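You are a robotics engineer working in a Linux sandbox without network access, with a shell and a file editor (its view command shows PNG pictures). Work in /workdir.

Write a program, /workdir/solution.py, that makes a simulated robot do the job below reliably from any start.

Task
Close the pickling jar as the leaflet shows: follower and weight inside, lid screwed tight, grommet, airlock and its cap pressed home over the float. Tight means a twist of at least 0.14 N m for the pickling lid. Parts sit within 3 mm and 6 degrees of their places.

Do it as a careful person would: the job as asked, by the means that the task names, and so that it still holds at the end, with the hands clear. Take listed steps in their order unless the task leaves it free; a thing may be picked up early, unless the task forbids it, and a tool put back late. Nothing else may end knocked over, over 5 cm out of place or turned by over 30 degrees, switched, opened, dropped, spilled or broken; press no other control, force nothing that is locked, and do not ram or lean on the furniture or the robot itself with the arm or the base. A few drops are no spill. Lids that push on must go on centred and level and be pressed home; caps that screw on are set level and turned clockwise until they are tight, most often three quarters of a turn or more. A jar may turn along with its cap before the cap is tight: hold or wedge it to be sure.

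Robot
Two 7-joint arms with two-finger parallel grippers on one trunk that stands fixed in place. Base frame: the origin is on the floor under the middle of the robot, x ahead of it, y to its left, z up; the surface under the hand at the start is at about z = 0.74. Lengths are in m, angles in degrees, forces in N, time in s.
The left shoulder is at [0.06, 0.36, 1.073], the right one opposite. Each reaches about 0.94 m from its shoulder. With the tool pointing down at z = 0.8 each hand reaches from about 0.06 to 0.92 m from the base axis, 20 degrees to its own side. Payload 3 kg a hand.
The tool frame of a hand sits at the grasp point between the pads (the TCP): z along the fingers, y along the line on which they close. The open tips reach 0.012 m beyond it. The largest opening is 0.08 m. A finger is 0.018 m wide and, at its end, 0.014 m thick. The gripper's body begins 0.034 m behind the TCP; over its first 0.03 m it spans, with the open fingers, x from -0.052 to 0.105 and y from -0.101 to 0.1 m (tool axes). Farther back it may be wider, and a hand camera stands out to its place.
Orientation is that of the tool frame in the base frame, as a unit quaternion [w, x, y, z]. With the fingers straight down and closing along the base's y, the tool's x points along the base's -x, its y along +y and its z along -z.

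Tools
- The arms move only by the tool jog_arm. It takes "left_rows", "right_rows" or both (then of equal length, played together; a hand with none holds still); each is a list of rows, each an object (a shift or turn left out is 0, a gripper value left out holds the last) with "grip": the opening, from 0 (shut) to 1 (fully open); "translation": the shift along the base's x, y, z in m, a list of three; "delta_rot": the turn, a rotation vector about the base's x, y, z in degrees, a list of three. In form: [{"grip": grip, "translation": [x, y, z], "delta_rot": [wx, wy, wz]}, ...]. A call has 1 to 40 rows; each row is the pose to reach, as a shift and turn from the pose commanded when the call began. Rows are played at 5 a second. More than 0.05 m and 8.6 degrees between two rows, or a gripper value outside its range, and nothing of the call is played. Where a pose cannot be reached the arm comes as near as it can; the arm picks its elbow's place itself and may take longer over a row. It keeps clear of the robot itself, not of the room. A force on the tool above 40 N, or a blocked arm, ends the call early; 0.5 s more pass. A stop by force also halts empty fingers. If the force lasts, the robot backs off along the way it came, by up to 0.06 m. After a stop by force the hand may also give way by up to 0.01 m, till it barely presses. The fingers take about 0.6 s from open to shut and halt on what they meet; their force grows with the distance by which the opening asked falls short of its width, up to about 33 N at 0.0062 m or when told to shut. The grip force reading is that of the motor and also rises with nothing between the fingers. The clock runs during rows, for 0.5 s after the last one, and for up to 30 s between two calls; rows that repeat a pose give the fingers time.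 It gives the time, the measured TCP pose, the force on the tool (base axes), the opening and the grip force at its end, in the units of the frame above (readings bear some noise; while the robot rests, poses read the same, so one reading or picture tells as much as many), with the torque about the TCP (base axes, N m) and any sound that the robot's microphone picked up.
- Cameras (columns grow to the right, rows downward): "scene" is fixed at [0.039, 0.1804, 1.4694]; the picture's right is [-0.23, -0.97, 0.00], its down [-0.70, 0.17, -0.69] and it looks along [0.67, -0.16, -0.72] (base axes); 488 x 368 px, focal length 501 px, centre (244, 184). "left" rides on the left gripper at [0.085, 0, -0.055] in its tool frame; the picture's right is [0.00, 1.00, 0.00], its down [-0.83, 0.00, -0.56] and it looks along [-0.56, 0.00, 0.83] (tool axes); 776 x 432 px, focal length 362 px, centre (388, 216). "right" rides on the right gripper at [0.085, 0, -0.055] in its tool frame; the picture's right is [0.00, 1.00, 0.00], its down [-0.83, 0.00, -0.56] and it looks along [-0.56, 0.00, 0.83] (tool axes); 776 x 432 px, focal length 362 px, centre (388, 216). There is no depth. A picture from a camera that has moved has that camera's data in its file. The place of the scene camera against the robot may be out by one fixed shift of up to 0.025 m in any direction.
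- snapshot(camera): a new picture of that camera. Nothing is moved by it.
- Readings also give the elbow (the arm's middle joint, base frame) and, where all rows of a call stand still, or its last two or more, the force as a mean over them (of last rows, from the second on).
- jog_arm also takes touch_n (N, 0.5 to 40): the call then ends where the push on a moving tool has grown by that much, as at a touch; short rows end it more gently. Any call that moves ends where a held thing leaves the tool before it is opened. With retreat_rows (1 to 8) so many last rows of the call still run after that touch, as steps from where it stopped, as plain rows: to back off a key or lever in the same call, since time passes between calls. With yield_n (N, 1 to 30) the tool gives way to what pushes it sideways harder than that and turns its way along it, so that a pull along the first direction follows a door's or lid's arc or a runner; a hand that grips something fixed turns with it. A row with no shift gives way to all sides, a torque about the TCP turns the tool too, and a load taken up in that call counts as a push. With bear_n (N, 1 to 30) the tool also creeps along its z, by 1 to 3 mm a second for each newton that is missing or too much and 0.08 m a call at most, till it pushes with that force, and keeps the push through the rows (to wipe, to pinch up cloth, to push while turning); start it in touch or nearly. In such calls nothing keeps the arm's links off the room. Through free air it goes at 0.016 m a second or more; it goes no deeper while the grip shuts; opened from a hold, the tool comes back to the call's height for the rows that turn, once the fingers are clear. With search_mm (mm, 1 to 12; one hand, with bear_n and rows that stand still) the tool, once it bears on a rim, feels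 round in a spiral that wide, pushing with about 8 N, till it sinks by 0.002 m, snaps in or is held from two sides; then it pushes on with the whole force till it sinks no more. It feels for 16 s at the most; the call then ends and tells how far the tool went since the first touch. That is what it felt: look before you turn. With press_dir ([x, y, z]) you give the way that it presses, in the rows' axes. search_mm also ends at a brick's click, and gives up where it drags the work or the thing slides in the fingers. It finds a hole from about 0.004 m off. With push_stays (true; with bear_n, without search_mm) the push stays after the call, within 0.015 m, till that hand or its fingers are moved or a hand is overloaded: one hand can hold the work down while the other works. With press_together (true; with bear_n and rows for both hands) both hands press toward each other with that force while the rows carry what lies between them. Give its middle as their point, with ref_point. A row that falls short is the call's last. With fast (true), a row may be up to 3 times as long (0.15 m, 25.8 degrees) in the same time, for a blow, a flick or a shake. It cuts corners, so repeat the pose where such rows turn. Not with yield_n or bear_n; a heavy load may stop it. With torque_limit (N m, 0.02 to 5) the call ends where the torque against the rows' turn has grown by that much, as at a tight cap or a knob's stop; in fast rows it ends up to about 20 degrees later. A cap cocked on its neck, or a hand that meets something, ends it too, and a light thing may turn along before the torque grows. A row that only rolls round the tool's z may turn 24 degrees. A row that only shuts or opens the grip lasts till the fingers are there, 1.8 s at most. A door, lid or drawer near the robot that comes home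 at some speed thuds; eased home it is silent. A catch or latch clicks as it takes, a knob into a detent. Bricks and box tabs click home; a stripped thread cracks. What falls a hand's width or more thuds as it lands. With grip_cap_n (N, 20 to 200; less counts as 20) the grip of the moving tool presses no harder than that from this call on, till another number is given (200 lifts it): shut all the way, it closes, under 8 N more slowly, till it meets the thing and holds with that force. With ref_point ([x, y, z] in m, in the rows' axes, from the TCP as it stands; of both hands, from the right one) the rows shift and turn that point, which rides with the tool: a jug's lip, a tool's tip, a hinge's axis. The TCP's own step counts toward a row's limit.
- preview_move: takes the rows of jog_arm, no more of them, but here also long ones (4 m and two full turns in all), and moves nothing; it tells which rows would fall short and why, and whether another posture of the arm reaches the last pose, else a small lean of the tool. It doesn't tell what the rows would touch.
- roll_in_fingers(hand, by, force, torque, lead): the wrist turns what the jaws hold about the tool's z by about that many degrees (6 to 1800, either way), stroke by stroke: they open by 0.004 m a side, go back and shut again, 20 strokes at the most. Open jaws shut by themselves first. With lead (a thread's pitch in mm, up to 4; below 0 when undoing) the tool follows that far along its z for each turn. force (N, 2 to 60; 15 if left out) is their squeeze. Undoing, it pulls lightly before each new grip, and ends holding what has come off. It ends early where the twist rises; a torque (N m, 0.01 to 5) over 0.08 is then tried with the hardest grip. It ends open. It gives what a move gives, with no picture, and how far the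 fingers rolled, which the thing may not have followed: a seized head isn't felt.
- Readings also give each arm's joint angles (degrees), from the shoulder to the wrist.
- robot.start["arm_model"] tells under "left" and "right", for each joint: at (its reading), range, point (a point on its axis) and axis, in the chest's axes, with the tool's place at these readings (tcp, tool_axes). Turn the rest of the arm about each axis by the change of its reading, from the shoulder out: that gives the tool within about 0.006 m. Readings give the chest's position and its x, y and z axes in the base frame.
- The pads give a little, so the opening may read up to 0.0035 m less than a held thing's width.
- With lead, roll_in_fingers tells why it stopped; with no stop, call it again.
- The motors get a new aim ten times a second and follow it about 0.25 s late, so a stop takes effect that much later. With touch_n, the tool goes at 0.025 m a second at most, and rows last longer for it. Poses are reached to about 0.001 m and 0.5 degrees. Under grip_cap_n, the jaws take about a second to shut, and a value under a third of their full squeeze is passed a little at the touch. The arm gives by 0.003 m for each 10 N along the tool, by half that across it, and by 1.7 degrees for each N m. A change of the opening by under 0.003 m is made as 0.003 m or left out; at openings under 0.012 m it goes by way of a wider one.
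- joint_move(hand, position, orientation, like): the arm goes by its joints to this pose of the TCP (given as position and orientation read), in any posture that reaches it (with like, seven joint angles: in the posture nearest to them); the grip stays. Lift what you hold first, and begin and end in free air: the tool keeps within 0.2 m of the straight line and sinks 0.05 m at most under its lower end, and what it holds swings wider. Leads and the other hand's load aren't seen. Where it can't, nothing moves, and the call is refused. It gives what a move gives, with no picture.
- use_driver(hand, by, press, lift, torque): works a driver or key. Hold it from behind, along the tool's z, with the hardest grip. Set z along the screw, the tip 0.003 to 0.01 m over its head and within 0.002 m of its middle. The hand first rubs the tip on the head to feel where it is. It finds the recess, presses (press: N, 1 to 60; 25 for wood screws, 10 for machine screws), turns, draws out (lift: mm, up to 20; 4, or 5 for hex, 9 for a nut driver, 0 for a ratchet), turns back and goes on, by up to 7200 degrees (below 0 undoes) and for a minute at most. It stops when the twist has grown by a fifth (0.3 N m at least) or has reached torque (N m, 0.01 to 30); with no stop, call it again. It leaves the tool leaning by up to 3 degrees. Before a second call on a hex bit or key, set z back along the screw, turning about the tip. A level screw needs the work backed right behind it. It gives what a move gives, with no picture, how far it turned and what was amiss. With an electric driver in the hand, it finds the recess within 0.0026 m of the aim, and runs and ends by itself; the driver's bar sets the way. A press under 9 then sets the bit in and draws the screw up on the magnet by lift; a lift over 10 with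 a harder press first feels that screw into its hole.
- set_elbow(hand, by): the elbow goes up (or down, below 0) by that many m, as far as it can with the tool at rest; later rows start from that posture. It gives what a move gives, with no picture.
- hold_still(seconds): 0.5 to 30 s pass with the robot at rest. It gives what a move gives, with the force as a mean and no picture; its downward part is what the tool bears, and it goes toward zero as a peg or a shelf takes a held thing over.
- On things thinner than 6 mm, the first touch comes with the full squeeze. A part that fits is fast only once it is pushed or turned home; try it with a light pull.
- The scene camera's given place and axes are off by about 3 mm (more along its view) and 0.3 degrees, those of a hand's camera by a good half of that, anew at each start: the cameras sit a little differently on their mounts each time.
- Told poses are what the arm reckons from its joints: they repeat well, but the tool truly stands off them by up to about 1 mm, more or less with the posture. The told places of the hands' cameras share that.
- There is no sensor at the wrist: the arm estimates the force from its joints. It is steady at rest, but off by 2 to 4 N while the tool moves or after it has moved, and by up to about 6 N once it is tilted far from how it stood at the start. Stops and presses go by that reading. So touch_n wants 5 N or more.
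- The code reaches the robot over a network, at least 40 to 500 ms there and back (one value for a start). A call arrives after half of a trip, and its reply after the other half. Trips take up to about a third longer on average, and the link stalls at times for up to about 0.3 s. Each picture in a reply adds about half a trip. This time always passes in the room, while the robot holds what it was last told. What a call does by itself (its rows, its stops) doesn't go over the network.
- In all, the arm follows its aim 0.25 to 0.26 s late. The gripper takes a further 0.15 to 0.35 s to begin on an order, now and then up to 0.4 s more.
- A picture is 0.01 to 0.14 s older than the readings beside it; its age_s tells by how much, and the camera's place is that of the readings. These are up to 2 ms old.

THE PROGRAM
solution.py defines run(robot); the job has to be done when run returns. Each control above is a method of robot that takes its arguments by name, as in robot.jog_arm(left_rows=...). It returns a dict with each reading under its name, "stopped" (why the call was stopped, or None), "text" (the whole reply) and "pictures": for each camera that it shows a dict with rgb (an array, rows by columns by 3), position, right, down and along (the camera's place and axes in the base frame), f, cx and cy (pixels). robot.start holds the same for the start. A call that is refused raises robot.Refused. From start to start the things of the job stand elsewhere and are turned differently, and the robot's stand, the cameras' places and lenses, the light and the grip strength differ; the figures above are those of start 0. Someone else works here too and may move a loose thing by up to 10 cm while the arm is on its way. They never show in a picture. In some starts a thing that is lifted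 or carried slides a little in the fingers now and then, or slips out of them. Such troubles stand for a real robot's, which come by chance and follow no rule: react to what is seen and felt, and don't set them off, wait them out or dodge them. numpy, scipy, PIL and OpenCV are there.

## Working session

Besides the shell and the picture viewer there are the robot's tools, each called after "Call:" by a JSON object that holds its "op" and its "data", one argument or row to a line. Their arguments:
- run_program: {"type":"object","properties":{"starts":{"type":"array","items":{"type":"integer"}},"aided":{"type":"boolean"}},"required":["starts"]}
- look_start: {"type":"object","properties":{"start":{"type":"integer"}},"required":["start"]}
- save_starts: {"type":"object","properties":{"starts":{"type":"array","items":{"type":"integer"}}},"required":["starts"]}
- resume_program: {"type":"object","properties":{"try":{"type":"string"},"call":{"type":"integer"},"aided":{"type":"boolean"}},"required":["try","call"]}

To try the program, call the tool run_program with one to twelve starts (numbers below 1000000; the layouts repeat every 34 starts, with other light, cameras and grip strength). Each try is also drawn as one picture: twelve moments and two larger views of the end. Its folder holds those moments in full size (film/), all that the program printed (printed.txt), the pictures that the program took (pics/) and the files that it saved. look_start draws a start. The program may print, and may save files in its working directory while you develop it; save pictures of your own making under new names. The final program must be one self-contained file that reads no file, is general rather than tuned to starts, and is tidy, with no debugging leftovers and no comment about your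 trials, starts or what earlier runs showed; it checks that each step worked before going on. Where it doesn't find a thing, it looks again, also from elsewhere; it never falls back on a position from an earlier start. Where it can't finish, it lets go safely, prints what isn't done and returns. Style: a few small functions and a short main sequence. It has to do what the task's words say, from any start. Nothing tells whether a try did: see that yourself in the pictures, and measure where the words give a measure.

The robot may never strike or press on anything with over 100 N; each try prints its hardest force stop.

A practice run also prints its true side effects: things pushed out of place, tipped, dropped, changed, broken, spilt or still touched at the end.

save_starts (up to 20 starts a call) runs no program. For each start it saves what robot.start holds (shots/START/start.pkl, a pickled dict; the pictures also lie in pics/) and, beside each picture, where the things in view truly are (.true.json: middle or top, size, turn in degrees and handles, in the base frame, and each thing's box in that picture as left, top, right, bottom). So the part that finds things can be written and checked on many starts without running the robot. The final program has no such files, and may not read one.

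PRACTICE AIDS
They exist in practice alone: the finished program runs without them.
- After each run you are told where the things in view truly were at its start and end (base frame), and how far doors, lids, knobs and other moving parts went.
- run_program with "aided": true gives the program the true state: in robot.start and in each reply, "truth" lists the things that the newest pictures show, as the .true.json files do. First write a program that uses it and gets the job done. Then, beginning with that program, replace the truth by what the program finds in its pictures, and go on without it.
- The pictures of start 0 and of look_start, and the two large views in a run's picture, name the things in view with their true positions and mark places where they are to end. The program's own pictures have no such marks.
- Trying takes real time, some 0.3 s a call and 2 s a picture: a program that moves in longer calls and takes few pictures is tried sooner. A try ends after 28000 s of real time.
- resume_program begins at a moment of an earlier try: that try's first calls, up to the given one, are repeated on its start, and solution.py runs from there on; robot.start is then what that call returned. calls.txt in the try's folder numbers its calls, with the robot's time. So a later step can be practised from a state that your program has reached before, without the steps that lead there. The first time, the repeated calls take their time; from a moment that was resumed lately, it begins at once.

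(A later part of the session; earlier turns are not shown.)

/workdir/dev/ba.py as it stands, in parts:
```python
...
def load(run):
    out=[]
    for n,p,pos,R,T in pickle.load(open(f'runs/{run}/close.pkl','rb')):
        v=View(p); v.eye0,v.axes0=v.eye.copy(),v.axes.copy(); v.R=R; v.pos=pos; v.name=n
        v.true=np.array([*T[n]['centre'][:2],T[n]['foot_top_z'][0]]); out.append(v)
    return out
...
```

```bash
cd /workdir; cat src/5_job.py; cat dev/dbg.py; cat dev/x1.py
```

```text
# ---------------------------------------------------------------- handling

ROOM = 0.008
TILTS = (-15, 0, 12, 22, 30, 38)
BASE = dict(follower='jar', weight='follower', lid='jar', grommet='lid', airlock='grommet', float='airlock', cap='airlock')


def view_jar(bench, arm, roll, height):
    """Look at the jar from a little to its side and from this height over its top; follow it if it was moved."""
    for _ in range(3):
        top = bench.stack[-1]
        foot, yaw = bench.seat(top), arm.bearing(bench.feet['jar']) + roll
        if arm not in bench.builders():
            break
        crown = max(bench.seat(name)[2] + size(name)[1] for name in bench.stack)
        pos = np.array([*foot[:2], crown + height])
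        aside = pos - attitude(yaw).apply([0.025, 0, 0])
        pos = aside if arm.reaches(aside) else pos
        (arm.go if np.linalg.norm(arm.pos - pos) < 0.06 else arm.travel)(pos, yaw, 0)
        view = arm.look()
        seen = match(top, [view], foot, (7, 7, 2, 0))
        if seen.clarity > 0.5:
            return view, seen
        if 'jar' not in bench.notice([view]):
            break
    raise Trouble('the jar is not where it was')


def calibrate(bench, arm):
    """Find how the camera sits on its hand, by looking at the jar from four sides."""
    rows, values = [], []
    for roll in np.linspace(*arm.rolls, 4):
        _, seen = view_jar(bench, arm, roll, 0.04)
        rows.append(np.c_[-arm.turn.as_matrix(), np.eye(3)[:, :2]])
        values.append(seen.foot - [0, 0, bench.seat(bench.stack[-1])[2]])
    solution = np.linalg.lstsq(np.vstack(rows), np.concatenate(values), rcond=None)[0]
    arm.correction, arm.calibrated = arm.correction + solution[:3], True
    bench.feet['jar'] = resting('jar', solution[3:])


def lower(arm, pos, yaw, tilt, approach=0.012):
    """Come down to a pose in shrinking steps, each of which takes out the error left by the last."""
    for height in (approach, 0.5 * approach, 0.2 * approach, 0):
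        if arm.move(pos + UP * height, yaw, tilt, step=0.005, touch_n=7):
            return False
    return True


def take(bench, name, grasp):
    """Pick a part up. Returns False, with the hand empty, if it isn't where it was."""
    _, arm, yaw, tilt = grasp
    planned = bench.feet[name]
    bench.use(arm).travel(grasp_point(name, planned, yaw, tilt) + 0.05 * UP, yaw, tilt, opening_for(name))
    view = arm.look()
    seen = match(name, [view], planned, (7, 7, 0, 0))
    if seen.clarity < 0.5 or seen.colour < 0.3:
        if name not in bench.notice([view]):
            bench.survey()
        return False
    if not lower(arm, grasp_point(name, seen.foot, yaw, tilt), yaw, tilt):
        raise Trouble(f'the fingers met something beside the {name}')
    width = PARTS[name].grip[0] / 1000
    arm.grip(width - 0.003 if name == 'grommet' else 0, 200 if name == 'lid' else 20)
    if abs(arm.width - width) > 0.005:
        raise Trouble(f'the fingers missed the {name}')
    arm.holding = name, arm.turn.inv().apply(seen.foot - arm.pos), tilt
    arm.rise(arm.pos[2] + 0.025, step=0.008)
    return True


def check_hold(arm, view):
    """Measure how the part sits in the fingers now."""
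    name, offset, tilt = arm.holding
    upright = arm.turn * attitude(0, tilt).inv()
    seen = match(name, [view], arm.pos + arm.turn.apply(offset), (5, 1.5, 6, 9), upright)
    if seen.clarity < 0.4:
        raise Trouble(f'the {name} has shifted in the fingers')
    tilt -= (upright.inv() * seen.turn).as_rotvec(degrees=True)[1]
    arm.holding = name, arm.turn.inv().apply(seen.foot - arm.pos), tilt


def hand_pose(arm, foot, yaw):
    """The pose in which the held part stands upright at this foot."""
    _, offset, tilt = arm.holding
    return foot - attitude(yaw, tilt).apply(offset), yaw, tilt


def let_go(arm, by=0.012):
    arm.grip(PARTS[arm.holding[0]].grip[0] / 1000 + by)
    arm.holding = None
    arm.rise(arm.pos[2] + 0.035, step=0.008)


def set_down(bench, arm, foot, yaw):
    name = arm.holding[0]
    arm.travel(*hand_pose(arm, foot + 0.04 * UP, yaw))
    check_hold(arm, arm.look())
    if lower(arm, *hand_pose(arm, foot + 0.003 * UP, yaw)):
        arm.move(*hand_pose(arm, foot - 0.002 * UP, yaw), step=0.001, touch_n=5)
    let_go(arm)
    bench.feet[name] = foot


def free_place(bench, name, grasp):
    """A place on bare table where this grasp can leave the part and an upright hand has room to take it."""
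    _, arm, yaw, tilt = grasp
    start = bench.feet[name]
    cells = GRID[::5, ::5][ring_mean(bench.bare, 0, size(name)[0] + 0.02)[::5, ::5] > 0.9]
    for foot, radius, _ in bench.columns(name):
        cells = cells[np.linalg.norm(cells - foot[:2], axis=1) > radius + size(name)[0] + 0.025]
    for xy in sorted(cells, key=lambda xy: np.linalg.norm(xy - start[:2])):
        foot = resting(name, xy)
        way = yaw + arm.bearing(foot) - arm.bearing(start)
        near = [other for other in bench.builders() if np.linalg.norm((foot - other.shoulder)[:2]) < 0.76]
        if near and (bench.gap(arm, name, foot, way, tilt) or 0) > 0.012:
            if any(option.gap > 0.014 for option in bench.grasps(name, foot, near)):
                return foot, way
    raise Trouble(f'there is no free place for the {name}')


def fetch(bench, name):
    """Get the part into an upright hand that reaches the jar, by way of a better place if need be."""
    for _ in range(6):
        if name not in bench.feet:
            raise Trouble(f'the {name} is not to be seen')
        direct = bench.grasps(name, bench.feet[name], bench.builders())[:1]
        if direct and direct[0].gap > ROOM:
            if not direct[0].arm.calibrated:
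                calibrate(bench, bench.use(direct[0].arm))
            if take(bench, name, direct[0]):
                return direct[0].arm
            continue
        slanted = bench.grasps(name, bench.feet[name], bench.arms, TILTS)[:1]
        if not slanted or slanted[0].gap < 0.002:
            break
        place = free_place(bench, name, slanted[0])
        if take(bench, name, slanted[0]):
            set_down(bench, slanted[0].arm, *place)
    raise Trouble(f'the {name} could not be picked up')


def bring_jar_near(bench):
    """Move the jar by its neck just far enough for an upright hand to work over it."""
    for _ in range(3):
        if bench.builders():
            return
        grasp = bench.grasps('jar', bench.feet['jar'], bench.arms, TILTS)[0]
        arm, foot = grasp.arm, bench.feet['jar']
        inward = np.r_[(arm.shoulder - foot)[:2], 0]
        place = foot + inward * (1 - 0.775 / np.linalg.norm(inward))
        if take(bench, 'jar', grasp):
            lower(arm, *hand_pose(arm, place - 0.002 * UP, grasp.yaw), approach=0.025)
            let_go(arm)
            bench.feet['jar'] = place
    raise Trouble('the jar is out of reach')


# ---------------------------------------------------------------- the job

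def line_up(bench, arm, name):
    """Measure the held part and its place in one picture. Returns the place and the hand's yaw."""
    roll = arm.rolls[1] if name == 'lid' else 90 * np.sign(arm.rolls.sum())
    view, top = view_jar(bench, arm, roll, np.linalg.norm(arm.holding[1]) + 0.04)
    check_hold(arm, view)
    base = BASE[name]
    seen = match(base, [view], np.array([*top.foot[:2], bench.seat(base)[2]]), (3, 3, 1, 0))
    bench.feet['jar'] = resting('jar', seen.foot)
    return seen.foot + UP * (PARTS[name].seat - PARTS[base].seat) / 1000, arm.yaw


def drop_in(bench, arm, name, place, yaw):
    """Lower the part till the finger tips are just over the rim round it, and let it go."""
    rim = place[2] + dict(follower=0.032, weight=0.0287, float=0.035)[name]
    pos, yaw, tilt = hand_pose(arm, place, yaw)
    if not lower(arm, np.array([*pos[:2], rim + TIP + 0.002]), yaw, tilt, approach=0.022):
        raise Trouble(f'the {name} caught on the way in')
    let_go(arm)


def screw_on(bench, arm, name, place, yaw):
    lower(arm, *hand_pose(arm, place + 0.015 * UP, yaw))
    arm.move(*hand_pose(arm, place + 0.004 * UP, yaw), step=0.002, touch_n=6)
    for _ in range(48):
        if arm.yaw - 15 < arm.bearing(arm.pos) + arm.rolls[0]:
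            hold = arm.pos
            arm.grip(0.078)
            arm.rise(hold[2] + 0.03, step=0.01)
            arm.go(hold + 0.025 * UP, arm.bearing(hold) + arm.rolls[1], 0)
            lower(arm, hold, arm.yaw, 0)
            arm.grip(0)
        arm.jog([{'delta_rot': [0, 0, -a]} for a in (5, 10, 15, 15, 15, 15)], bear_n=20)
        if arm.torque[2] > 0.28:
            break
    let_go(arm)


def push_on(bench, arm, name, place, yaw):
    entry = dict(grommet=0.009, airlock=0.017, cap=0.011)[name]
    lower(arm, *hand_pose(arm, place + entry * UP, yaw))
    arm.move(*hand_pose(arm, place - 0.002 * UP, yaw), step=0.002, touch_n=6)
    let_go(arm)
    top = place + UP * (size(name)[1] + TIP)
    arm.go(top + 0.025 * UP, yaw, 0, opening=0.02 if name == 'airlock' else 0)
    lower(arm, top + 0.006 * UP, yaw, 0)
    arm.move(top - 0.004 * UP, yaw, 0, step=0.002, touch_n=6)
    for force in (15, 30):
        arm.jog([{}] * 6, bear_n=force)
    arm.rise(arm.pos[2] + 0.035, step=0.008)


STEPS = dict(follower=drop_in, weight=drop_in, lid=screw_on, grommet=push_on, airlock=push_on, float=drop_in, cap=push_on)


def run(robot):
    bench = Bench(robot)
    try:
        bench.survey()
        bring_jar_near(bench)
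        for name, step in STEPS.items():
            arm = fetch(bench, name)
            step(bench, arm, name, *line_up(bench, arm, name))
            bench.loose.remove(name)
            del bench.feet[name]
            bench.stack.append(name)
            view_jar(bench, arm, arm.yaw - arm.bearing(arm.pos), 0.04)
    except Trouble as trouble:
        print('Not done:', trouble)
    for arm in bench.arms:
        arm.park()


# ======== development wrapper ========
import pickle as _pickle, time as _time, traceback as _tb
_LOG = open('log.txt', 'w'); _T = {}; _N = [0]; _PIC = []
_NAMES = dict(jar='pickling jar', follower='pickle follower', weight='pickling weight', lid='pickling lid', grommet='rubber grommet', airlock='airlock', float='airlock float', cap='airlock cap', block='drying block')
def _p(*a): print(*a, file=_LOG, flush=True)
def _upd(o):
    for t in o.get('truth', []):
        for k, n in _NAMES.items():
            if t['name'] == n: _T[k] = t
class _Robot:
    def __init__(s, r): s._r, s.start, s.Refused = r, r.start, r.Refused; _upd(r.start)
    def __getattr__(s, f):
        def call(**k):
            o = getattr(s._r, f)(**k); _N[0] += 1; _upd(o)
            extra = [l for l in o['text'].split('\n') if not l.startswith(('clock', 'left_', 'right_', 'chest')) and 'joints allow' not in l]
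            if f == 'snapshot': _p(f'#{_N[0]} snap'); return o
            if f == 'hold_still' and not extra: return o
            side = 'right' if 'right_rows' in k or k.get('hand') == 'right' else 'left'
            g = lambda key: o[f'{side}_{key}']
            m = Rot.from_quat(np.roll(g('orientation'), -1)).as_matrix()
            opts = {a: b for a, b in k.items() if 'rows' not in a}
            _p(f'#{_N[0]} {o["clock"]:.1f} {side[0]} {g("position")} yaw {np.degrees(np.arctan2(-m[0,1], m[1,1])):.1f} tilt {np.degrees(np.arcsin(m[2,0])):.1f},{np.degrees(np.arcsin(m[2,1])):.1f} F {g("force")} Tz {g("wrist_torque")[2]} w {g("width")} g {g("grasp_force")}', opts or '', *[e[:260] for e in extra])
            return o
        return call
def _wrap(name, show=None):
    f = globals().get(name)
    if f is None: return
    def g(*a, **k):
        if not show: _p('>>', name, *[x for x in a if isinstance(x, str)], *[f'gap {x.gap*1000:.0f} {x.arm.side} yaw {x.yaw:.0f} tilt {x.tilt}' for x in a if isinstance(x, Grasp)])
        try: r = f(*a, **k)
        except Trouble as t:
            if not getattr(t, 'seen', 0): _p('!! TROUBLE', name, t); t.seen = 1
            raise
        if show: show(r, *a, **k)
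        return r
    globals()[name] = g
    for k, v in STEPS.items():
        if v is f: STEPS[k] = g
def _match(r, name, views, foot, spread, turn=Rot.identity()):
    t = _T.get(name); tr = ''
    if t: tr = f" | truth err {np.round((r.foot + r.turn.apply(UP * size(name)[1] / 2) - t['centre']) * 1000, 1)} tilt {t['tilt']}"
    _p(f'     match {name} x{len(views)} {np.round(r.foot, 4)} d {np.round(turn.inv().apply(r.foot - foot) * 1000, 1)} lean {(turn.inv() * r.turn).as_rotvec(degrees=True)[1]:.1f} clar {r.clarity:.2f} col {r.colour:.2f}{tr}')
_wrap('match', _match)
_wrap('spot', lambda r, name, views, *a: _p(f'     spot {name} x{len(views)} {np.round(r[0], 3)} {r[1]:.2f}'))
_wrap('find_leaflet', lambda r, *a: _p('     leaflet', r))
for _f in 'calibrate take set_down fetch bring_jar_near line_up drop_in screw_on push_on free_place recover press_home tighten stand_up check_seat'.split(): _wrap(_f)
_wrap('calibrate', lambda r, b, arm: _p('     correction', np.round(arm.correction * 1000, 2)))
_run = run
def run(robot):
    try: _run(_Robot(robot))
    except Exception: _p(_tb.format_exc()); raise
    _p('END', {k: (t['centre'], t['tilt']) for k, t in _T.items()})
def run(robot):
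    arm = Arm(robot, 'right')
    arm.read(robot.hold_still(seconds=0.5))
    out = []
    def step(by, bear):
        r = arm.jog([{'delta_rot': [0, 0, -a * by / 15]} for a in (5, 10, 15, 15, 15, 15)], bear_n=bear)
        before, z = arm.torque[2], arm.pos[2]
        arm.grip(0.078)
        after = arm.torque[2]
        arm.look()
        out.append(f"by {by} bear {bear} z {z} Tz {before} -> {after} twist {before - after:.2f} jar {_T['jar']['yaw']} lid {_T['lid']['yaw']} rel {(_T['lid']['yaw'] - _T['jar']['yaw']) % 360} {_T['jar']['centre']} {r.get('heard', '')}")
        arm.grip(0)
    for bear in (20,) * 6 + (30,) * 4: step(15, bear)
    for k in range(4): step(-2, 30)
    open('out.txt', 'w').write('\n'.join(out))
```

Call:
{"op": "resume_program", "data": {
  "try": "runs/017_start8",
  "call": 184,
  "aided": true
}}

```text
start 8: the program ran to its end; ended at 406 s after 71 calls; force stops 0; side effects: pj lid is still touched; picture: runs/032_start8/film.png
truly, at the start (base frame, m): pickling jar middle [0.826, -0.104, 0.81], turned -105.0 degrees; pickle follower middle [0.857, 0.088, 0.755], turned 171.0 degrees; pickling weight middle [0.504, 0.096, 0.749], turned 47.0 degrees; airlock float middle [0.638, 0.066, 0.755], turned 128.0 degrees; pickling lid middle [0.708, 0.017, 0.751], turned 109.0 degrees; rubber grommet middle [0.496, -0.147, 0.749], turned 24.0 degrees; airlock middle [0.581, -0.136, 0.777], turned -165.0 degrees; airlock cap middle [0.447, -0.054, 0.746], turned -24.0 degrees; pickling jar leaflet middle [0.678, -0.318, 0.873], turned -171.0 degrees; drying block middle [0.581, -0.136, 0.75], turned -165.0 degrees
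truly, at the end (base frame, m): pickling jar middle [0.811, -0.116, 0.81], turned -160.0 degrees; pickle follower middle [0.809, -0.116, 0.863], turned -163.0 degrees; pickling weight middle [0.809, -0.116, 0.861], turned 56.0 degrees; airlock float middle [0.638, 0.066, 0.755], turned 128.0 degrees; pickling lid middle [0.811, -0.116, 0.878], turned 104.0 degrees; rubber grommet middle [0.496, -0.147, 0.749], turned 24.0 degrees; airlock middle [0.581, -0.136, 0.777], turned -165.0 degrees; airlock cap middle [0.447, -0.054, 0.746], turned -24.0 degrees; pickling jar leaflet middle [0.678, -0.318, 0.873], turned -171.0 degrees; drying block middle [0.581, -0.136, 0.75], turned -165.0 degrees
```

```bash
cd /workdir; cat runs/032_start8/out.txt; echo; cut -c1-200 runs/032_start8/log.txt | head -50
```

```text
by 15 bear 20 z 0.8835 Tz 0.19 -> -0.05 twist 0.24 jar -115.0 lid 157.0 rel 272.0 [0.798, -0.116, 0.81] 
by 15 bear 20 z 0.8832 Tz 0.29 -> 0.04 twist 0.25 jar -124.0 lid 142.0 rel 266.0 [0.8, -0.115, 0.81] 
by 15 bear 20 z 0.8834 Tz 0.16 -> -0.04 twist 0.20 jar -137.0 lid 127.0 rel 264.0 [0.802, -0.114, 0.81] 
by 15 bear 20 z 0.8823 Tz 0.31 -> 0.04 twist 0.27 jar -151.0 lid 112.0 rel 263.0 [0.804, -0.114, 0.81] 
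by 15 bear 20 z 0.8822 Tz 0.36 -> -0.03 twist 0.39 jar -166.0 lid 97.0 rel 263.0 [0.806, -0.114, 0.81] 
by 15 bear 20 z 0.8814 Tz 0.01 -> -0.03 twist 0.04 jar -166.0 lid 97.0 rel 263.0 [0.806, -0.114, 0.81] 
by 15 bear 30 z 0.8813 Tz 0.01 -> -0.02 twist 0.03 jar -167.0 lid 97.0 rel 264.0 [0.806, -0.114, 0.81] 
by 15 bear 30 z 0.8813 Tz 0.0 -> -0.02 twist 0.02 jar -167.0 lid 97.0 rel 264.0 [0.806, -0.114, 0.81] 
by 15 bear 30 z 0.8813 Tz 0.01 -> -0.01 twist 0.02 jar -167.0 lid 97.0 rel 264.0 [0.806, -0.114, 0.81] 
by 15 bear 30 z 0.8813 Tz -0.01 -> -0.01 twist 0.00 jar -167.0 lid 97.0 rel 264.0 [0.806, -0.114, 0.81] 
by -2 bear 30 z 0.8814 Tz 0.16 -> 0.09 twist 0.07 jar -165.0 lid 98.0 rel 263.0 [0.807, -0.114, 0.81] 
by -2 bear 30 z 0.8812 Tz 0.02 -> 0.08 twist -0.06 jar -163.0 lid 100.0 rel 263.0 [0.808, -0.115, 0.81] 
by -2 bear 30 z 0.8812 Tz 0.04 -> -0.08 twist 0.12 jar -161.0 lid 102.0 rel 263.0 [0.809, -0.116, 0.81] 
by -2 bear 30 z 0.8811 Tz -0.09 -> -0.02 twist -0.07 jar -160.0 lid 104.0 rel 264.0 [0.811, -0.116, 0.81] 
#2 317.6 r [0.7977, -0.1155, 0.8835] yaw -47.1 tilt -0.2,0.1 F [3.1, -2.9, 20.8] Tz 0.19 w 0.0605 g 36.7 {'bear_n': 20}
#3 319.3 r [0.7978, -0.1155, 0.8831] yaw -47.1 tilt -0.3,-0.0 F [0.0, -1.4, 0.0] Tz -0.05 w 0.0784 g 0.1 {'grip_cap_n': 200}
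#5 snap
#6 322.5 r [0.7977, -0.1156, 0.8832] yaw -47.1 tilt -0.3,-0.0 F [-0.1, -1.1, 0.3] Tz 0.0 w 0.0608 g 36.6 {'grip_cap_n': 200}
#7 324.3 r [0.7996, -0.1152, 0.8832] yaw -62.3 tilt -0.0,0.2 F [-6.3, -1.3, 20.3] Tz 0.29 w 0.0608 g 36.6 {'bear_n': 20}
#8 326.5 r [0.7996, -0.1152, 0.8833] yaw -62.3 tilt 0.0,0.3 F [0.3, -0.5, 1.1] Tz 0.04 w 0.0776 g 0.0 {'grip_cap_n': 200}
#10 snap
#11 329.8 r [0.7996, -0.1152, 0.8834] yaw -62.3 tilt 0.0,0.3 F [1.0, -0.4, 1.5] Tz 0.04 w 0.0605 g 36.5 {'grip_cap_n': 200}
#12 331.6 r [0.8018, -0.1146, 0.8834] yaw -76.9 tilt 0.3,0.5 F [-1.7, -3.4, 20.1] Tz 0.16 w 0.0605 g 36.7 {'bear_n': 20}
#13 333.2 r [0.8017, -0.1143, 0.8824] yaw -76.9 tilt 0.3,0.5 F [-0.3, -1.9, 0.0] Tz -0.04 w 0.0776 g 0.0 {'grip_cap_n': 200}
#15 snap
#16 336.2 r [0.8018, -0.1142, 0.8825] yaw -76.8 tilt 0.3,0.5 F [0.0, -1.4, -0.1] Tz -0.04 w 0.0608 g 37.6 {'grip_cap_n': 200}
#17 338.0 r [0.8042, -0.1139, 0.8823] yaw -91.9 tilt 0.3,0.5 F [-2.1, -1.5, 19.5] Tz 0.31 w 0.0608 g 37.1 {'bear_n': 20}
#18 340.2 r [0.8042, -0.1139, 0.8822] yaw -91.9 tilt 0.3,0.5 F [-0.6, -0.4, 0.5] Tz 0.04 w 0.0776 g 0.0 {'grip_cap_n': 200}
#20 snap
#21 343.3 r [0.8042, -0.1139, 0.8823] yaw -91.8 tilt 0.3,0.5 F [-0.6, -0.4, 0.6] Tz 0.06 w 0.0608 g 37.5 {'grip_cap_n': 200}
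#22 345.1 r [0.806, -0.1135, 0.8822] yaw -106.8 tilt 0.6,0.3 F [-2.0, -2.6, 20.0] Tz 0.36 w 0.0608 g 37.1 {'bear_n': 20}
#23 346.9 r [0.8069, -0.114, 0.8813] yaw -106.8 tilt 0.4,0.4 F [0.6, -2.0, 0.5] Tz -0.03 w 0.0776 g 0.0 {'grip_cap_n': 200}
#25 snap
#26 350.1 r [0.8065, -0.1136, 0.8814] yaw -106.8 tilt 0.4,0.4 F [-1.4, -1.0, 0.5] Tz 0.01 w 0.0608 g 37.1 {'grip_cap_n': 200}
#27 350.9 r [0.8065, -0.1136, 0.8814] yaw -106.8 tilt 0.4,0.4 F [-1.5, -0.8, 0.4] Tz 0.01 w 0.0608 g 37.0 {'bear_n': 20} right hand out of reach, approached as far as the arm can: row 1 (row 1: joint 
#28 352.3 r [0.8065, -0.1136, 0.8814] yaw -106.8 tilt 0.4,0.4 F [0.3, -1.1, 0.0] Tz -0.03 w 0.0776 g 0.1 {'grip_cap_n': 200}
#30 snap
#31 355.4 r [0.8062, -0.1135, 0.8813] yaw -106.8 tilt 0.4,0.4 F [-0.2, -1.2, -0.4] Tz -0.01 w 0.0608 g 37.0 {'grip_cap_n': 200}
#32 356.1 r [0.8062, -0.1135, 0.8813] yaw -106.7 tilt 0.4,0.4 F [0.0, -0.9, -0.3] Tz 0.01 w 0.0608 g 37.1 {'bear_n': 30} right hand out of reach, approached as far as the arm can: row 1 (row 1: joint 
#33 357.3 r [0.8062, -0.1135, 0.8814] yaw -106.7 tilt 0.4,0.4 F [-0.1, -1.2, -0.4] Tz -0.02 w 0.0776 g 0.2 {'grip_cap_n': 200}
#35 snap
#36 360.4 r [0.8062, -0.1135, 0.8813] yaw -106.7 tilt 0.4,0.4 F [0.0, -1.0, -0.3] Tz 0.0 w 0.0608 g 37.0 {'grip_cap_n': 200}
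#37 361.1 r [0.8062, -0.1135, 0.8813] yaw -106.7 tilt 0.4,0.4 F [0.0, -1.0, -0.5] Tz 0.0 w 0.0608 g 36.9 {'bear_n': 30} right hand out of reach, approached as far as the arm can: row 1 (row 1: joint 7
#38 362.5 r [0.8062, -0.1135, 0.8813] yaw -106.7 tilt 0.4,0.4 F [-0.1, -1.1, -0.4] Tz -0.02 w 0.0776 g 0.1 {'grip_cap_n': 200}
#40 snap
#41 365.6 r [0.8062, -0.1135, 0.8813] yaw -106.7 tilt 0.4,0.4 F [-0.1, -1.2, -0.3] Tz 0.0 w 0.0608 g 36.8 {'grip_cap_n': 200}
#42 366.4 r [0.8062, -0.1135, 0.8813] yaw -106.7 tilt 0.4,0.4 F [0.0, -1.1, -0.3] Tz 0.01 w 0.0608 g 36.6 {'bear_n': 30} right hand out of reach, approached as far as the arm can: row 1 (row 1: joint 
#43 367.7 r [0.8062, -0.1135, 0.8813] yaw -106.7 tilt 0.4,0.4 F [-0.2, -1.1, -0.4] Tz -0.01 w 0.0776 g 0.1 {'grip_cap_n': 200}
#45 snap
#46 370.8 r [0.8062, -0.1135, 0.8813] yaw -106.7 tilt 0.4,0.4 F [0.0, -1.0, -0.4] Tz -0.03 w 0.0608 g 37.1 {'grip_cap_n': 200}
#47 371.6 r [0.8062, -0.1135, 0.8813] yaw -106.7 tilt 0.4,0.4 F [0.0, -1.0, -0.4] Tz -0.01 w 0.0608 g 36.7 {'bear_n': 30} right hand out of reach, approached as far as the arm can: row 1 (row 1: joint
#48 372.9 r [0.8062, -0.1135, 0.8813] yaw -106.7 tilt 0.4,0.4 F [-0.2, -1.1, -0.3] Tz -0.01 w 0.0776 g 0.0 {'grip_cap_n': 200}
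#50 snap
#51 376.2 r [0.8062, -0.1135, 0.8813] yaw -106.7 tilt 0.4,0.4 F [-0.1, -1.1, -0.5] Tz -0.01 w 0.0608 g 36.7 {'grip_cap_n': 200}
#52 378.0 r [0.8079, -0.1136, 0.8814] yaw -105.3 tilt 0.8,0.2 F [-11.7, -5.6, 31.2] Tz 0.16 w 0.0608 g 36.7 {'bear_n': 30}
#53 380.4 r [0.8075, -0.114, 0.8813] yaw -105.3 tilt 0.8,0.2 F [-0.9, -0.6, 1.9] Tz 0.09 w 0.0776 g 0.0 {'grip_cap_n': 200}
#55 snap
#56 383.5 r [0.8071, -0.1141, 0.8812] yaw -105.3 tilt 0.9,0.3 F [-0.6, -0.2, 1.3] Tz 0.1 w 0.0608 g 37.1 {'grip_cap_n': 200}
#57 385.2 r [0.8085, -0.1143, 0.8812] yaw -103.6 tilt 0.9,0.4 F [-9.1, -5.5, 29.1] Tz 0.02 w 0.0608 g 36.7 {'bear_n': 30}
#58 388.2 r [0.8083, -0.1145, 0.8812] yaw -103.6 tilt 0.9,0.4 F [1.3, -0.9, -0.2] Tz 0.08 w 0.0776 g 0.0 {'grip_cap_n': 200}
#60 snap
#61 391.4 r [0.8083, -0.1145, 0.8812] yaw -103.6 tilt 0.9,0.4 F [1.2, -0.9, -0.3] Tz 0.09 w 0.0608 g 37.0 {'grip_cap_n': 200}
#62 393.2 r [0.8098, -0.1148, 0.8812] yaw -101.4 tilt 0.5,0.3 F [-8.7, -6.2, 29.2] Tz 0.04 w 0.0608 g 37.0 {'bear_n': 30}
#63 395.4 r [0.8101, -0.1148, 0.8814] yaw -101.4 tilt 0.5,0.3 F [-0.6, -1.2, -0.5] Tz -0.08 w 0.0776 g 0.0 {'grip_cap_n': 200}
```

```bash
cd /workdir; python3 - <<'P'
import re,glob,collections,numpy as np
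st=collections.defaultdict(list)
for f in glob.glob('runs/017_*/log.txt'):
    ctx=''
    for l in open(f):
        if l.startswith('>>'): ctx=l.split()[1]
        m=re.search(r'match (\w+) x(\d+) \[(.*?)\].*clar ([\d.]+) col ([\d.]+)',l)
        if m:
            z=float(m[3].split()[2])
            kind='survey' if int(m[2])>1 else 'table' if z<0.75 else 'hand' if 'lean 0.0' not in l and 'lean -0.0' not in l else 'jar'
            st[m[1],kind].append((float(m[4]),float(m[5])))
for k in sorted(st):
    a=np.array(st[k]); print(k,len(a),'clar',np.round(np.percentile(a[:,0],[0,20,50,100]),2),'col',np.round(np.percentile(a[:,1],[0,20,50,100]),2))
P
grep -h -o "heard.\{0,80\}" runs/*/log.txt | sort | uniq -c | sort -rn | head; grep -h -A9 ">> push_on" runs/017_start5/log.txt runs/017_start10/log.txt | grep "touch_n': 6" | cut -c1-190; cat dev/truth.py; python3 -c "
import pickle
s=pickle.load(open('/workdir/shots/3/start.pkl','rb'))
print(s.keys())
for side in ('left','right'): print(s['arm_model'][side]['range'], s['arm_model'][side]['axis'][6])"
```

```text
('airlock', 'hand') 3 clar [0.72 0.75 0.79 0.83] col [0.95 0.95 0.95 0.99]
('airlock', 'jar') 11 clar [0.72 0.97 1.11 1.21] col [0.54 0.6  0.61 0.84]
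('airlock', 'survey') 6 clar [0.79 0.87 0.9  1.01] col [0.68 0.7  0.72 0.74]
('airlock', 'table') 4 clar [1.21 1.22 1.3  1.44] col [0.83 0.84 0.84 0.85]
('cap', 'hand') 2 clar [1.16 1.18 1.2  1.24] col [0.84 0.87 0.9  0.97]
('cap', 'jar') 2 clar [1.2  1.27 1.37 1.54] col [0.91 0.92 0.94 0.98]
('cap', 'survey') 6 clar [1.5  1.51 1.57 1.62] col [0.85 0.87 0.88 0.89]
('cap', 'table') 2 clar [1.37 1.4  1.44 1.5 ] col [0.91 0.92 0.93 0.95]
('float', 'hand') 3 clar [1.14 1.14 1.15 1.27] col [0.63 0.75 0.94 0.94]
('float', 'jar') 4 clar [1.18 1.18 1.19 1.2 ] col [0.54 0.56 0.59 0.67]
('float', 'survey') 6 clar [0.93 1.14 1.16 1.35] col [0.55 0.7  0.72 0.75]
('float', 'table') 3 clar [1.45 1.45 1.46 1.55] col [0.71 0.77 0.86 0.9 ]
('follower', 'hand') 8 clar [0.74 0.8  0.84 0.93] col [0.36 0.41 0.62 0.86]
('follower', 'jar') 19 clar [1.03 1.06 1.1  1.23] col [0.69 0.71 0.76 0.89]
('follower', 'survey') 6 clar [0.94 0.95 1.04 1.19] col [0.8  0.81 0.84 0.91]
('follower', 'table') 8 clar [1.13 1.26 1.31 1.4 ] col [0.79 0.83 0.85 0.9 ]
('grommet', 'hand') 4 clar [0.91 0.93 0.98 1.02] col [0.87 0.88 0.89 0.92]
('grommet', 'jar') 10 clar [1.35 1.37 1.46 1.59] col [0.85 0.86 0.87 0.91]
('grommet', 'survey') 6 clar [1.08 1.19 1.21 1.3 ] col [0.7  0.71 0.71 0.72]
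('grommet', 'table') 4 clar [1.46 1.53 1.61 1.66] col [0.86 0.87 0.87 0.88]
('jar', 'survey') 6 clar [0.45 0.46 0.49 0.65] col [0.57 0.58 0.6  0.71]
('jar', 'table') 35 clar [0.56 0.72 0.86 1.15] col [0.23 0.43 0.51 0.69]
('lid', 'hand') 4 clar [0.75 0.84 0.94 1.07] col [0.67 0.82 0.94 0.97]
('lid', 'jar') 12 clar [0.64 0.73 0.87 0.98] col [0.87 0.88 0.88 0.93]
('lid', 'survey') 6 clar [0.83 0.89 0.92 1.02] col [0.84 0.84 0.85 0.87]
('lid', 'table') 5 clar [0.68 0.74 0.92 1.23] col [0.8  0.86 0.89 0.91]
('weight', 'hand') 6 clar [0.87 1.05 1.19 1.26] col [0.29 0.32 0.47 0.8 ]
('weight', 'jar') 9 clar [0.72 0.84 0.9  0.99] col [0.59 0.63 0.68 0.76]
('weight', 'survey') 6 clar [0.87 1.   1.06 1.35] col [0.54 0.61 0.68 0.74]
('weight', 'table') 6 clar [1.17 1.26 1.4  1.52] col [0.46 0.49 0.6  0.72]
     22 heard: snap
      4 heard: pop
      2 heard: thud, thud
      1 heard: snap, pop
      1 heard', 'snap')]
      1 heard', 'pop')]
#210 346.4 r [0.5619, -0.2077, 0.9116] yaw 107.9 tilt 0.6,0.1 F [2.1, -0.1, -0.3] Tz -0.06 w 0.0248 g 12.3 {'touch_n': 6} stopped in row 3 (right hand): the force on the tool changed by as m
#246 399.1 l [0.5601, -0.2063, 0.9555] yaw -139.0 tilt 0.5,-0.3 F [1.2, -1.9, 2.5] Tz -0.04 w 0.0339 g 19.0 {'touch_n': 6} stopped in row 5 (left hand): the force on the tool changed by as m
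#306 480.9 l [0.5613, -0.2064, 0.9642] yaw -138.4 tilt 0.2,0.3 F [-2.0, -0.8, 1.6] Tz 0.06 w 0.0402 g 17.3 {'touch_n': 6} stopped in row 5 (left hand): the force on the tool changed by as mu
#194 364.7 r [0.783, -0.1141, 0.9089] yaw 109.2 tilt 0.5,0.1 F [-0.2, -2.2, 1.3] Tz 0.0 w 0.0238 g 4.0 {'touch_n': 6} stopped in row 6 (right hand): the force on the tool changed by as much 
#229 419.2 r [0.7821, -0.1123, 0.9557] yaw 109.0 tilt 0.5,0.2 F [-0.5, -0.8, 2.1] Tz 0.04 w 0.0339 g 17.8 {'touch_n': 6} stopped in row 6 (right hand): the force on the tool changed by as mu
#289 514.5 r [0.7827, -0.113, 0.9642] yaw 109.1 tilt 0.9,0.2 F [-0.5, -2.4, 2.4] Tz 0.08 w 0.0403 g 19.9 {'touch_n': 6} stopped in row 5 (right hand): the force on the tool changed by as muc
import json, glob, pickle, numpy as np
NAMES = dict(jar='pickling jar', follower='pickle follower', weight='pickling weight', lid='pickling lid', grommet='rubber grommet', airlock='airlock', float='airlock float', cap='airlock cap', block='drying block', leaflet='pickling jar leaflet')
def layout(s):
    T = {}
    for f in glob.glob(f'/workdir/shots/{s % 34}/pics/*.true.json'):
        for t in json.load(open(f))['things']:
            for k, n in NAMES.items():
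                if t['name'] == n: T[k] = t
    return T
dict_keys(['stopped', 'text', 'clock', 'left_position', 'left_orientation', 'left_force', 'left_wrist_torque', 'left_width', 'left_grasp_force', 'left_joint angles', 'left_elbow', 'right_position', 'right_orientation', 'right_force', 'right_wrist_torque', 'right_width', 'right_grasp_force', 'right_joint angles', 'right_elbow', 'chest position', 'chest axes', 'pictures', 'arm_model'])
[[-164.0, 164.0], [-99.0, 99.0], [-164.0, 164.0], [6.0, 174.0], [-164.0, 164.0], [-33.0, 179.0], [-209.0, 119.0]] [0.0002, 0.0001, 1.0]
[[-164.0, 164.0], [-99.0, 99.0], [-164.0, 164.0], [6.0, 174.0], [-164.0, 164.0], [-33.0, 179.0], [-209.0, 119.0]] [0.0003, 0.0, -1.0]
```

```bash
cd /workdir; for s in 5 10 8; do awk '/>> (line_up|push_on)/{p=1} />> fetch/{p=0} p' runs/017_start$s/log.txt | grep -E "match (grommet|airlock|cap|lid)|stopped|>> push|heard" | cut -c1-175 | head -48; echo; done | head -120; grep -h "left the tool" runs/*/log.txt | head -2
```

```text
     match lid x1 [ 0.5684 -0.1822  0.9206] d [-0.7 -0.3  0.7] lean 0.7 clar 1.07 col 0.67 | truth err [-0.6 -1.   0.7] tilt 0
#138 219.3 l [0.5538, -0.2023, 0.8882] yaw 50.4 tilt -0.7,-0.2 F [-1.1, -0.4, 0.0] Tz 0.06 w 0.061 g 44.4 {'touch_n': 6} stopped in row 6 (left hand): the force on the tool ch
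     match lid x1 [ 0.5604 -0.2063  0.8676] d [ 6.6 -3.3  0.6] lean 0.0 clar 0.69 col 0.88 | truth err [-0.6 -1.3  0.6] tilt 0
     match lid x1 [ 0.5606 -0.2051  0.866 ] d [ 6.8 -2.1 -1. ] lean 0.0 clar 0.89 col 0.88 | truth err [-0.4 -0.1 -1. ] tilt 0
     match grommet x1 [ 0.5445 -0.1763  0.9268] d [ 4.   0.3 -2.5] lean -0.5 clar 1.00 col 0.89 | truth err [-1.4  3.6 -3.2] tilt 1
     match lid x1 [ 0.5606 -0.2051  0.8659] d [ 0.  -0.  -1.1] lean 0.0 clar 0.89 col 0.88 | truth err [-0.4 -0.1 -1. ] tilt 0
>> push_on grommet
#210 346.4 r [0.5619, -0.2077, 0.9116] yaw 107.9 tilt 0.6,0.1 F [2.1, -0.1, -0.3] Tz -0.06 w 0.0248 g 12.3 {'touch_n': 6} stopped in row 3 (right hand): the force on the tool 
#218 355.5 r [0.5613, -0.2055, 0.9126] yaw 107.8 tilt 0.1,0.2 F [2.7, 0.0, -0.3] Tz -0.07 w 0.0 g 34.8 {'touch_n': 6} stopped in row 5 (right hand): the force on the tool chan
#219 357.2 r [0.561, -0.2055, 0.9114] yaw 107.8 tilt -0.2,0.1 F [-1.0, -1.3, 13.4] Tz -0.01 w 0.0 g 34.6 {'bear_n': 15} heard: snap
     match grommet x1 [ 0.5609 -0.2052  0.8811] d [ 0.3 -0.2  0.1] lean 0.0 clar 1.36 col 0.87 | truth err [-0.1 -0.2  0.1] tilt 0
     match grommet x1 [ 0.5607 -0.2057  0.8834] d [ 0.1 -0.6  2.4] lean 0.0 clar 1.46 col 0.91 | truth err [-0.3 -0.7  2.4] tilt 0
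     match airlock x1 [ 0.541  -0.2222  0.9393] d [ 1.5 -0.2  0.6] lean -0.5 clar 0.72 col 0.95 | truth err [-0.7 -1.   0.3] tilt 0
     match grommet x1 [ 0.5607 -0.2057  0.8832] d [-0.1 -0.1  2.2] lean 0.0 clar 1.46 col 0.91 | truth err [-0.3 -0.7  2.2] tilt 0
>> push_on airlock
#246 399.1 l [0.5601, -0.2063, 0.9555] yaw -139.0 tilt 0.5,-0.3 F [1.2, -1.9, 2.5] Tz -0.04 w 0.0339 g 19.0 {'touch_n': 6} stopped in row 5 (left hand): the force on the tool 
#254 408.6 l [0.5602, -0.2058, 0.9628] yaw -139.0 tilt 0.3,0.1 F [-0.4, 2.2, 1.3] Tz 0.15 w 0.02 g 0.4 {'touch_n': 6} stopped in row 5 (left hand): the force on the tool chang
#256 412.1 l [0.5603, -0.2061, 0.9616] yaw -139.1 tilt 0.0,0.3 F [-7.1, 3.4, 31.1] Tz 0.08 w 0.0208 g 3.7 {'bear_n': 30} heard: snap
     match airlock x1 [ 0.5601 -0.2062  0.8838] d [-0.5 -0.5  0.8] lean 0.0 clar 1.16 col 0.77 | truth err [-0.9 -1.2  0.8] tilt 0
     match airlock x1 [ 0.5601 -0.2064  0.8837] d [-0.6 -0.7  0.7] lean 0.0 clar 1.18 col 0.60 | truth err [-0.9 -1.4  0.7] tilt 0
     match airlock x1 [ 0.5601 -0.2064  0.8837] d [-0.  -0.   0.7] lean 0.0 clar 1.18 col 0.60 | truth err [-0.9 -1.4  0.7] tilt 0
     match cap x1 [ 0.5399 -0.2237  0.9897] d [ 0.6 -0.4  0.2] lean -0.5 clar 1.24 col 0.97 | truth err [-1.1 -0.7 -0.1] tilt 1
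     match airlock x1 [ 0.5603 -0.2064  0.8837] d [-0.3 -0.5  0.7] lean 0.0 clar 0.97 col 0.54 | truth err [-0.7 -1.4  0.7] tilt 0
>> push_on cap
#306 480.9 l [0.5613, -0.2064, 0.9642] yaw -138.4 tilt 0.2,0.3 F [-2.0, -0.8, 1.6] Tz 0.06 w 0.0402 g 17.3 {'touch_n': 6} stopped in row 5 (left hand): the force on the tool c
#314 490.4 l [0.5607, -0.2063, 0.9665] yaw -138.4 tilt 0.2,0.1 F [0.2, -1.1, 3.0] Tz 0.15 w 0.0 g 33.2 {'touch_n': 6} stopped in row 6 (left hand): the force on the tool chang
#316 493.9 l [0.5615, -0.2069, 0.9648] yaw -138.5 tilt -0.1,0.7 F [-4.9, 1.4, 29.1] Tz 0.0 w 0.0 g 32.7 {'bear_n': 30} heard: snap, pop
#317 495.4 l [0.5607, -0.2054, 0.9829] yaw -138.5 tilt -0.1,-0.4 F [0.1, -0.9, 1.6] Tz 0.07 w 0.0 g 33.2  heard: snap
     match cap x1 [ 0.5604 -0.2066  0.9403] d [ 0.  -0.2  0.3] lean 0.0 clar 1.54 col 0.98 | truth err [-0.6 -0.6  0.5] tilt 0

     match lid x1 [ 0.7591 -0.1219  0.921 ] d [-1.4 -0.4  1.1] lean -0.2 clar 0.75 col 0.92 | truth err [1.1 0.1 1. ] tilt 0
     match lid x1 [ 0.782  -0.1121  0.8679] d [ 2.1 -1.4  0.9] lean 0.0 clar 0.64 col 0.92 | truth err [ 0.  -0.1  0.9] tilt 0
     match lid x1 [ 0.7822 -0.1126  0.8672] d [ 2.2 -1.9  0.2] lean 0.0 clar 0.73 col 0.87 | truth err [ 0.2 -0.6  0.3] tilt 0
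     match grommet x1 [ 0.7714 -0.0846  0.9279] d [ 2.6 -0.4 -1.2] lean -0.6 clar 1.02 col 0.87 | truth err [-0.5  2.3 -1.1] tilt 0
     match lid x1 [ 0.7822 -0.1126  0.8673] d [ 0.  -0.   0.3] lean 0.0 clar 0.73 col 0.87 | truth err [ 0.2 -0.6  0.4] tilt 0
>> push_on grommet
#194 364.7 r [0.783, -0.1141, 0.9089] yaw 109.2 tilt 0.5,0.1 F [-0.2, -2.2, 1.3] Tz 0.0 w 0.0238 g 4.0 {'touch_n': 6} stopped in row 6 (right hand): the force on the tool chan
#202 376.1 r [0.7826, -0.1132, 0.9123] yaw 109.2 tilt -0.4,-0.1 F [0.7, -2.2, 1.0] Tz 0.23 w 0.0 g 27.0 {'touch_n': 6} stopped in row 5 (right hand): the force on the tool cha
#204 380.0 r [0.7834, -0.1126, 0.9112] yaw 109.2 tilt -0.2,-0.1 F [-9.3, -6.5, 30.1] Tz 0.15 w 0.0 g 27.1 {'bear_n': 30} heard: snap
     match grommet x1 [ 0.7824 -0.113   0.8828] d [ 0.2 -0.4  1.8] lean 0.0 clar 1.37 col 0.85 | truth err [ 0.4 -1.   1.8] tilt 0
     match grommet x1 [ 0.7827 -0.1136  0.8841] d [ 0.5 -1.   3.1] lean 0.0 clar 1.52 col 0.88 | truth err [ 0.7 -1.6  3.1] tilt 0
     match airlock x1 [ 0.7744 -0.089   0.939 ] d [ 0.4 -0.4  0.6] lean -0.9 clar 0.79 col 0.95 | truth err [0.5 0.4 0. ] tilt 0
     match grommet x1 [ 0.7827 -0.1136  0.8844] d [ 0.  -0.1  3.4] lean 0.0 clar 1.52 col 0.87 | truth err [ 0.7 -1.6  3.4] tilt 0
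>> push_on airlock
#229 419.2 r [0.7821, -0.1123, 0.9557] yaw 109.0 tilt 0.5,0.2 F [-0.5, -0.8, 2.1] Tz 0.04 w 0.0339 g 17.8 {'touch_n': 6} stopped in row 6 (right hand): the force on the tool c
#239 434.3 r [0.7832, -0.1138, 0.9609] yaw 108.3 tilt 0.1,-0.4 F [-4.7, -6.2, 30.7] Tz 0.06 w 0.0206 g 2.6 {'bear_n': 30} heard: snap
     match airlock x1 [ 0.782  -0.1125  0.8835] d [-0.7  1.1  0.5] lean 0.0 clar 1.07 col 0.69 | truth err [ 0.  -0.5  0.5] tilt 0
     match airlock x1 [ 0.7824 -0.1127  0.8834] d [-0.4  0.9  0.4] lean 0.0 clar 1.11 col 0.63 | truth err [ 0.4 -0.7  0.4] tilt 0
     match airlock x1 [ 0.7823 -0.1127  0.8833] d [-0.   0.   0.3] lean 0.0 clar 1.11 col 0.64 | truth err [ 0.3 -0.7  0.3] tilt 0
     match cap x1 [ 0.7743 -0.0879  0.9893] d [ 0.9 -0.1  0.2] lean -0.9 clar 1.16 col 0.84 | truth err [ 0.3  1.  -0.5] tilt 1
     match airlock x1 [ 0.7824 -0.1125  0.8837] d [-0.7  1.2  0.7] lean 0.0 clar 0.83 col 0.57 | truth err [ 0.4 -0.5  0.7] tilt 0
>> push_on cap
#289 514.5 r [0.7827, -0.113, 0.9642] yaw 109.1 tilt 0.9,0.2 F [-0.5, -2.4, 2.4] Tz 0.08 w 0.0403 g 19.9 {'touch_n': 6} stopped in row 5 (right hand): the force on the tool ch
#297 525.6 r [0.7823, -0.1123, 0.9661] yaw 109.1 tilt -0.3,0.0 F [0.4, -0.9, 2.9] Tz -0.03 w 0.0 g 27.4 {'touch_n': 6} stopped in row 5 (right hand): the force on the tool cha
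#298 527.6 r [0.7827, -0.1123, 0.9647] yaw 109.1 tilt -0.2,-0.3 F [-2.7, -2.5, 14.4] Tz -0.01 w 0.0 g 26.7 {'bear_n': 15} heard: snap
#299 529.6 r [0.783, -0.1123, 0.9644] yaw 109.1 tilt -0.1,-0.7 F [-3.6, -3.7, 29.3] Tz -0.03 w 0.0 g 26.6 {'bear_n': 30} heard: pop
     match cap x1 [ 0.7826 -0.1124  0.9406] d [0.2 0.  0.6] lean 0.0 clar 1.20 col 0.91 | truth err [ 0.6 -0.4  0.9] tilt 0

     match lid x1 [ 0.7743 -0.125   0.9212] d [-1.7  0.4  0.2] lean -0.1 clar 0.97 col 0.96 | truth err [1.3 0.  0.2] tilt 0
     match lid x1 [ 0.8001 -0.1162  0.8673] d [ 5.2 -3.   0.3] lean 0.0 clar 0.85 col 0.88 | truth err [ 1.1 -0.2  0.3] tilt 0
     match lid x1 [ 0.8001 -0.1163  0.867 ] d [ 5.2 -3.1 -0. ] lean 0.0 clar 0.92 col 0.89 | truth err [ 1.1 -0.3  0. ] tilt 0
     match grommet x1 [ 0.7855 -0.0848  0.9263] d [ 3.3 -0.2 -2.5] lean -1.3 clar 0.95 col 0.89 | truth err [-0.5  3.  -2.7] tilt 0
     match lid x1 [ 0.8001 -0.1164  0.867 ] d [ 0. -0. -0.] lean 0.0 clar 0.92 col 0.89 | truth err [ 1.1 -0.4  0. ] tilt 0
>> push_on grommet
#226 383.8 r [0.8014, -0.1201, 0.9111] yaw 108.4 tilt 1.0,0.2 F [-1.5, -0.4, -0.2] Tz 0.09 w 0.025 g 11.7 {'touch_n': 6} stopped in row 6 (right hand): the force on the tool c
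#234 392.5 r [0.8004, -0.1169, 0.9208] yaw 108.4 tilt 0.2,0.0 F [0.0, -0.7, 0.6] Tz 0.04 w 0.0 g 28.6 {'touch_n': 6} stopped in row 2 (right hand): the force on the tool chang
#235 394.3 r [0.8002, -0.1169, 0.9113] yaw 108.3 tilt 0.1,0.1 F [-3.7, -4.5, 14.1] Tz 0.01 w 0.0 g 28.8 {'bear_n': 15} heard: snap
     match grommet x1 [ 0.8    -0.1169  0.8826] d [-0.1 -0.5  1.6] lean 0.0 clar 1.35 col 0.86 | truth err [ 1.  -0.9  1.6] tilt 0
#252 417.0 r [0.5812, -0.1366, 0.9167] yaw 23.4 tilt 0.0,0.4 F [-0.5, -0.9, -0.9] Tz 0.04 w 0.0203 g 0.0  stopped in row 4 (right hand): the held thing left the tool; the comm
!! TROUBLE line_up stopped in row 4 (right hand): the held thing left the tool; the commanded pose is now the measured one

#252 417.0 r [0.5812, -0.1366, 0.9167] yaw 23.4 tilt 0.0,0.4 F [-0.5, -0.9, -0.9] Tz 0.04 w 0.0203 g 0.0  stopped in row 4 (right hand): the held thing left the tool; the commanded pose is now the measured one
!! TROUBLE line_up stopped in row 4 (right hand): the held thing left the tool; the commanded pose is now the measured one
```

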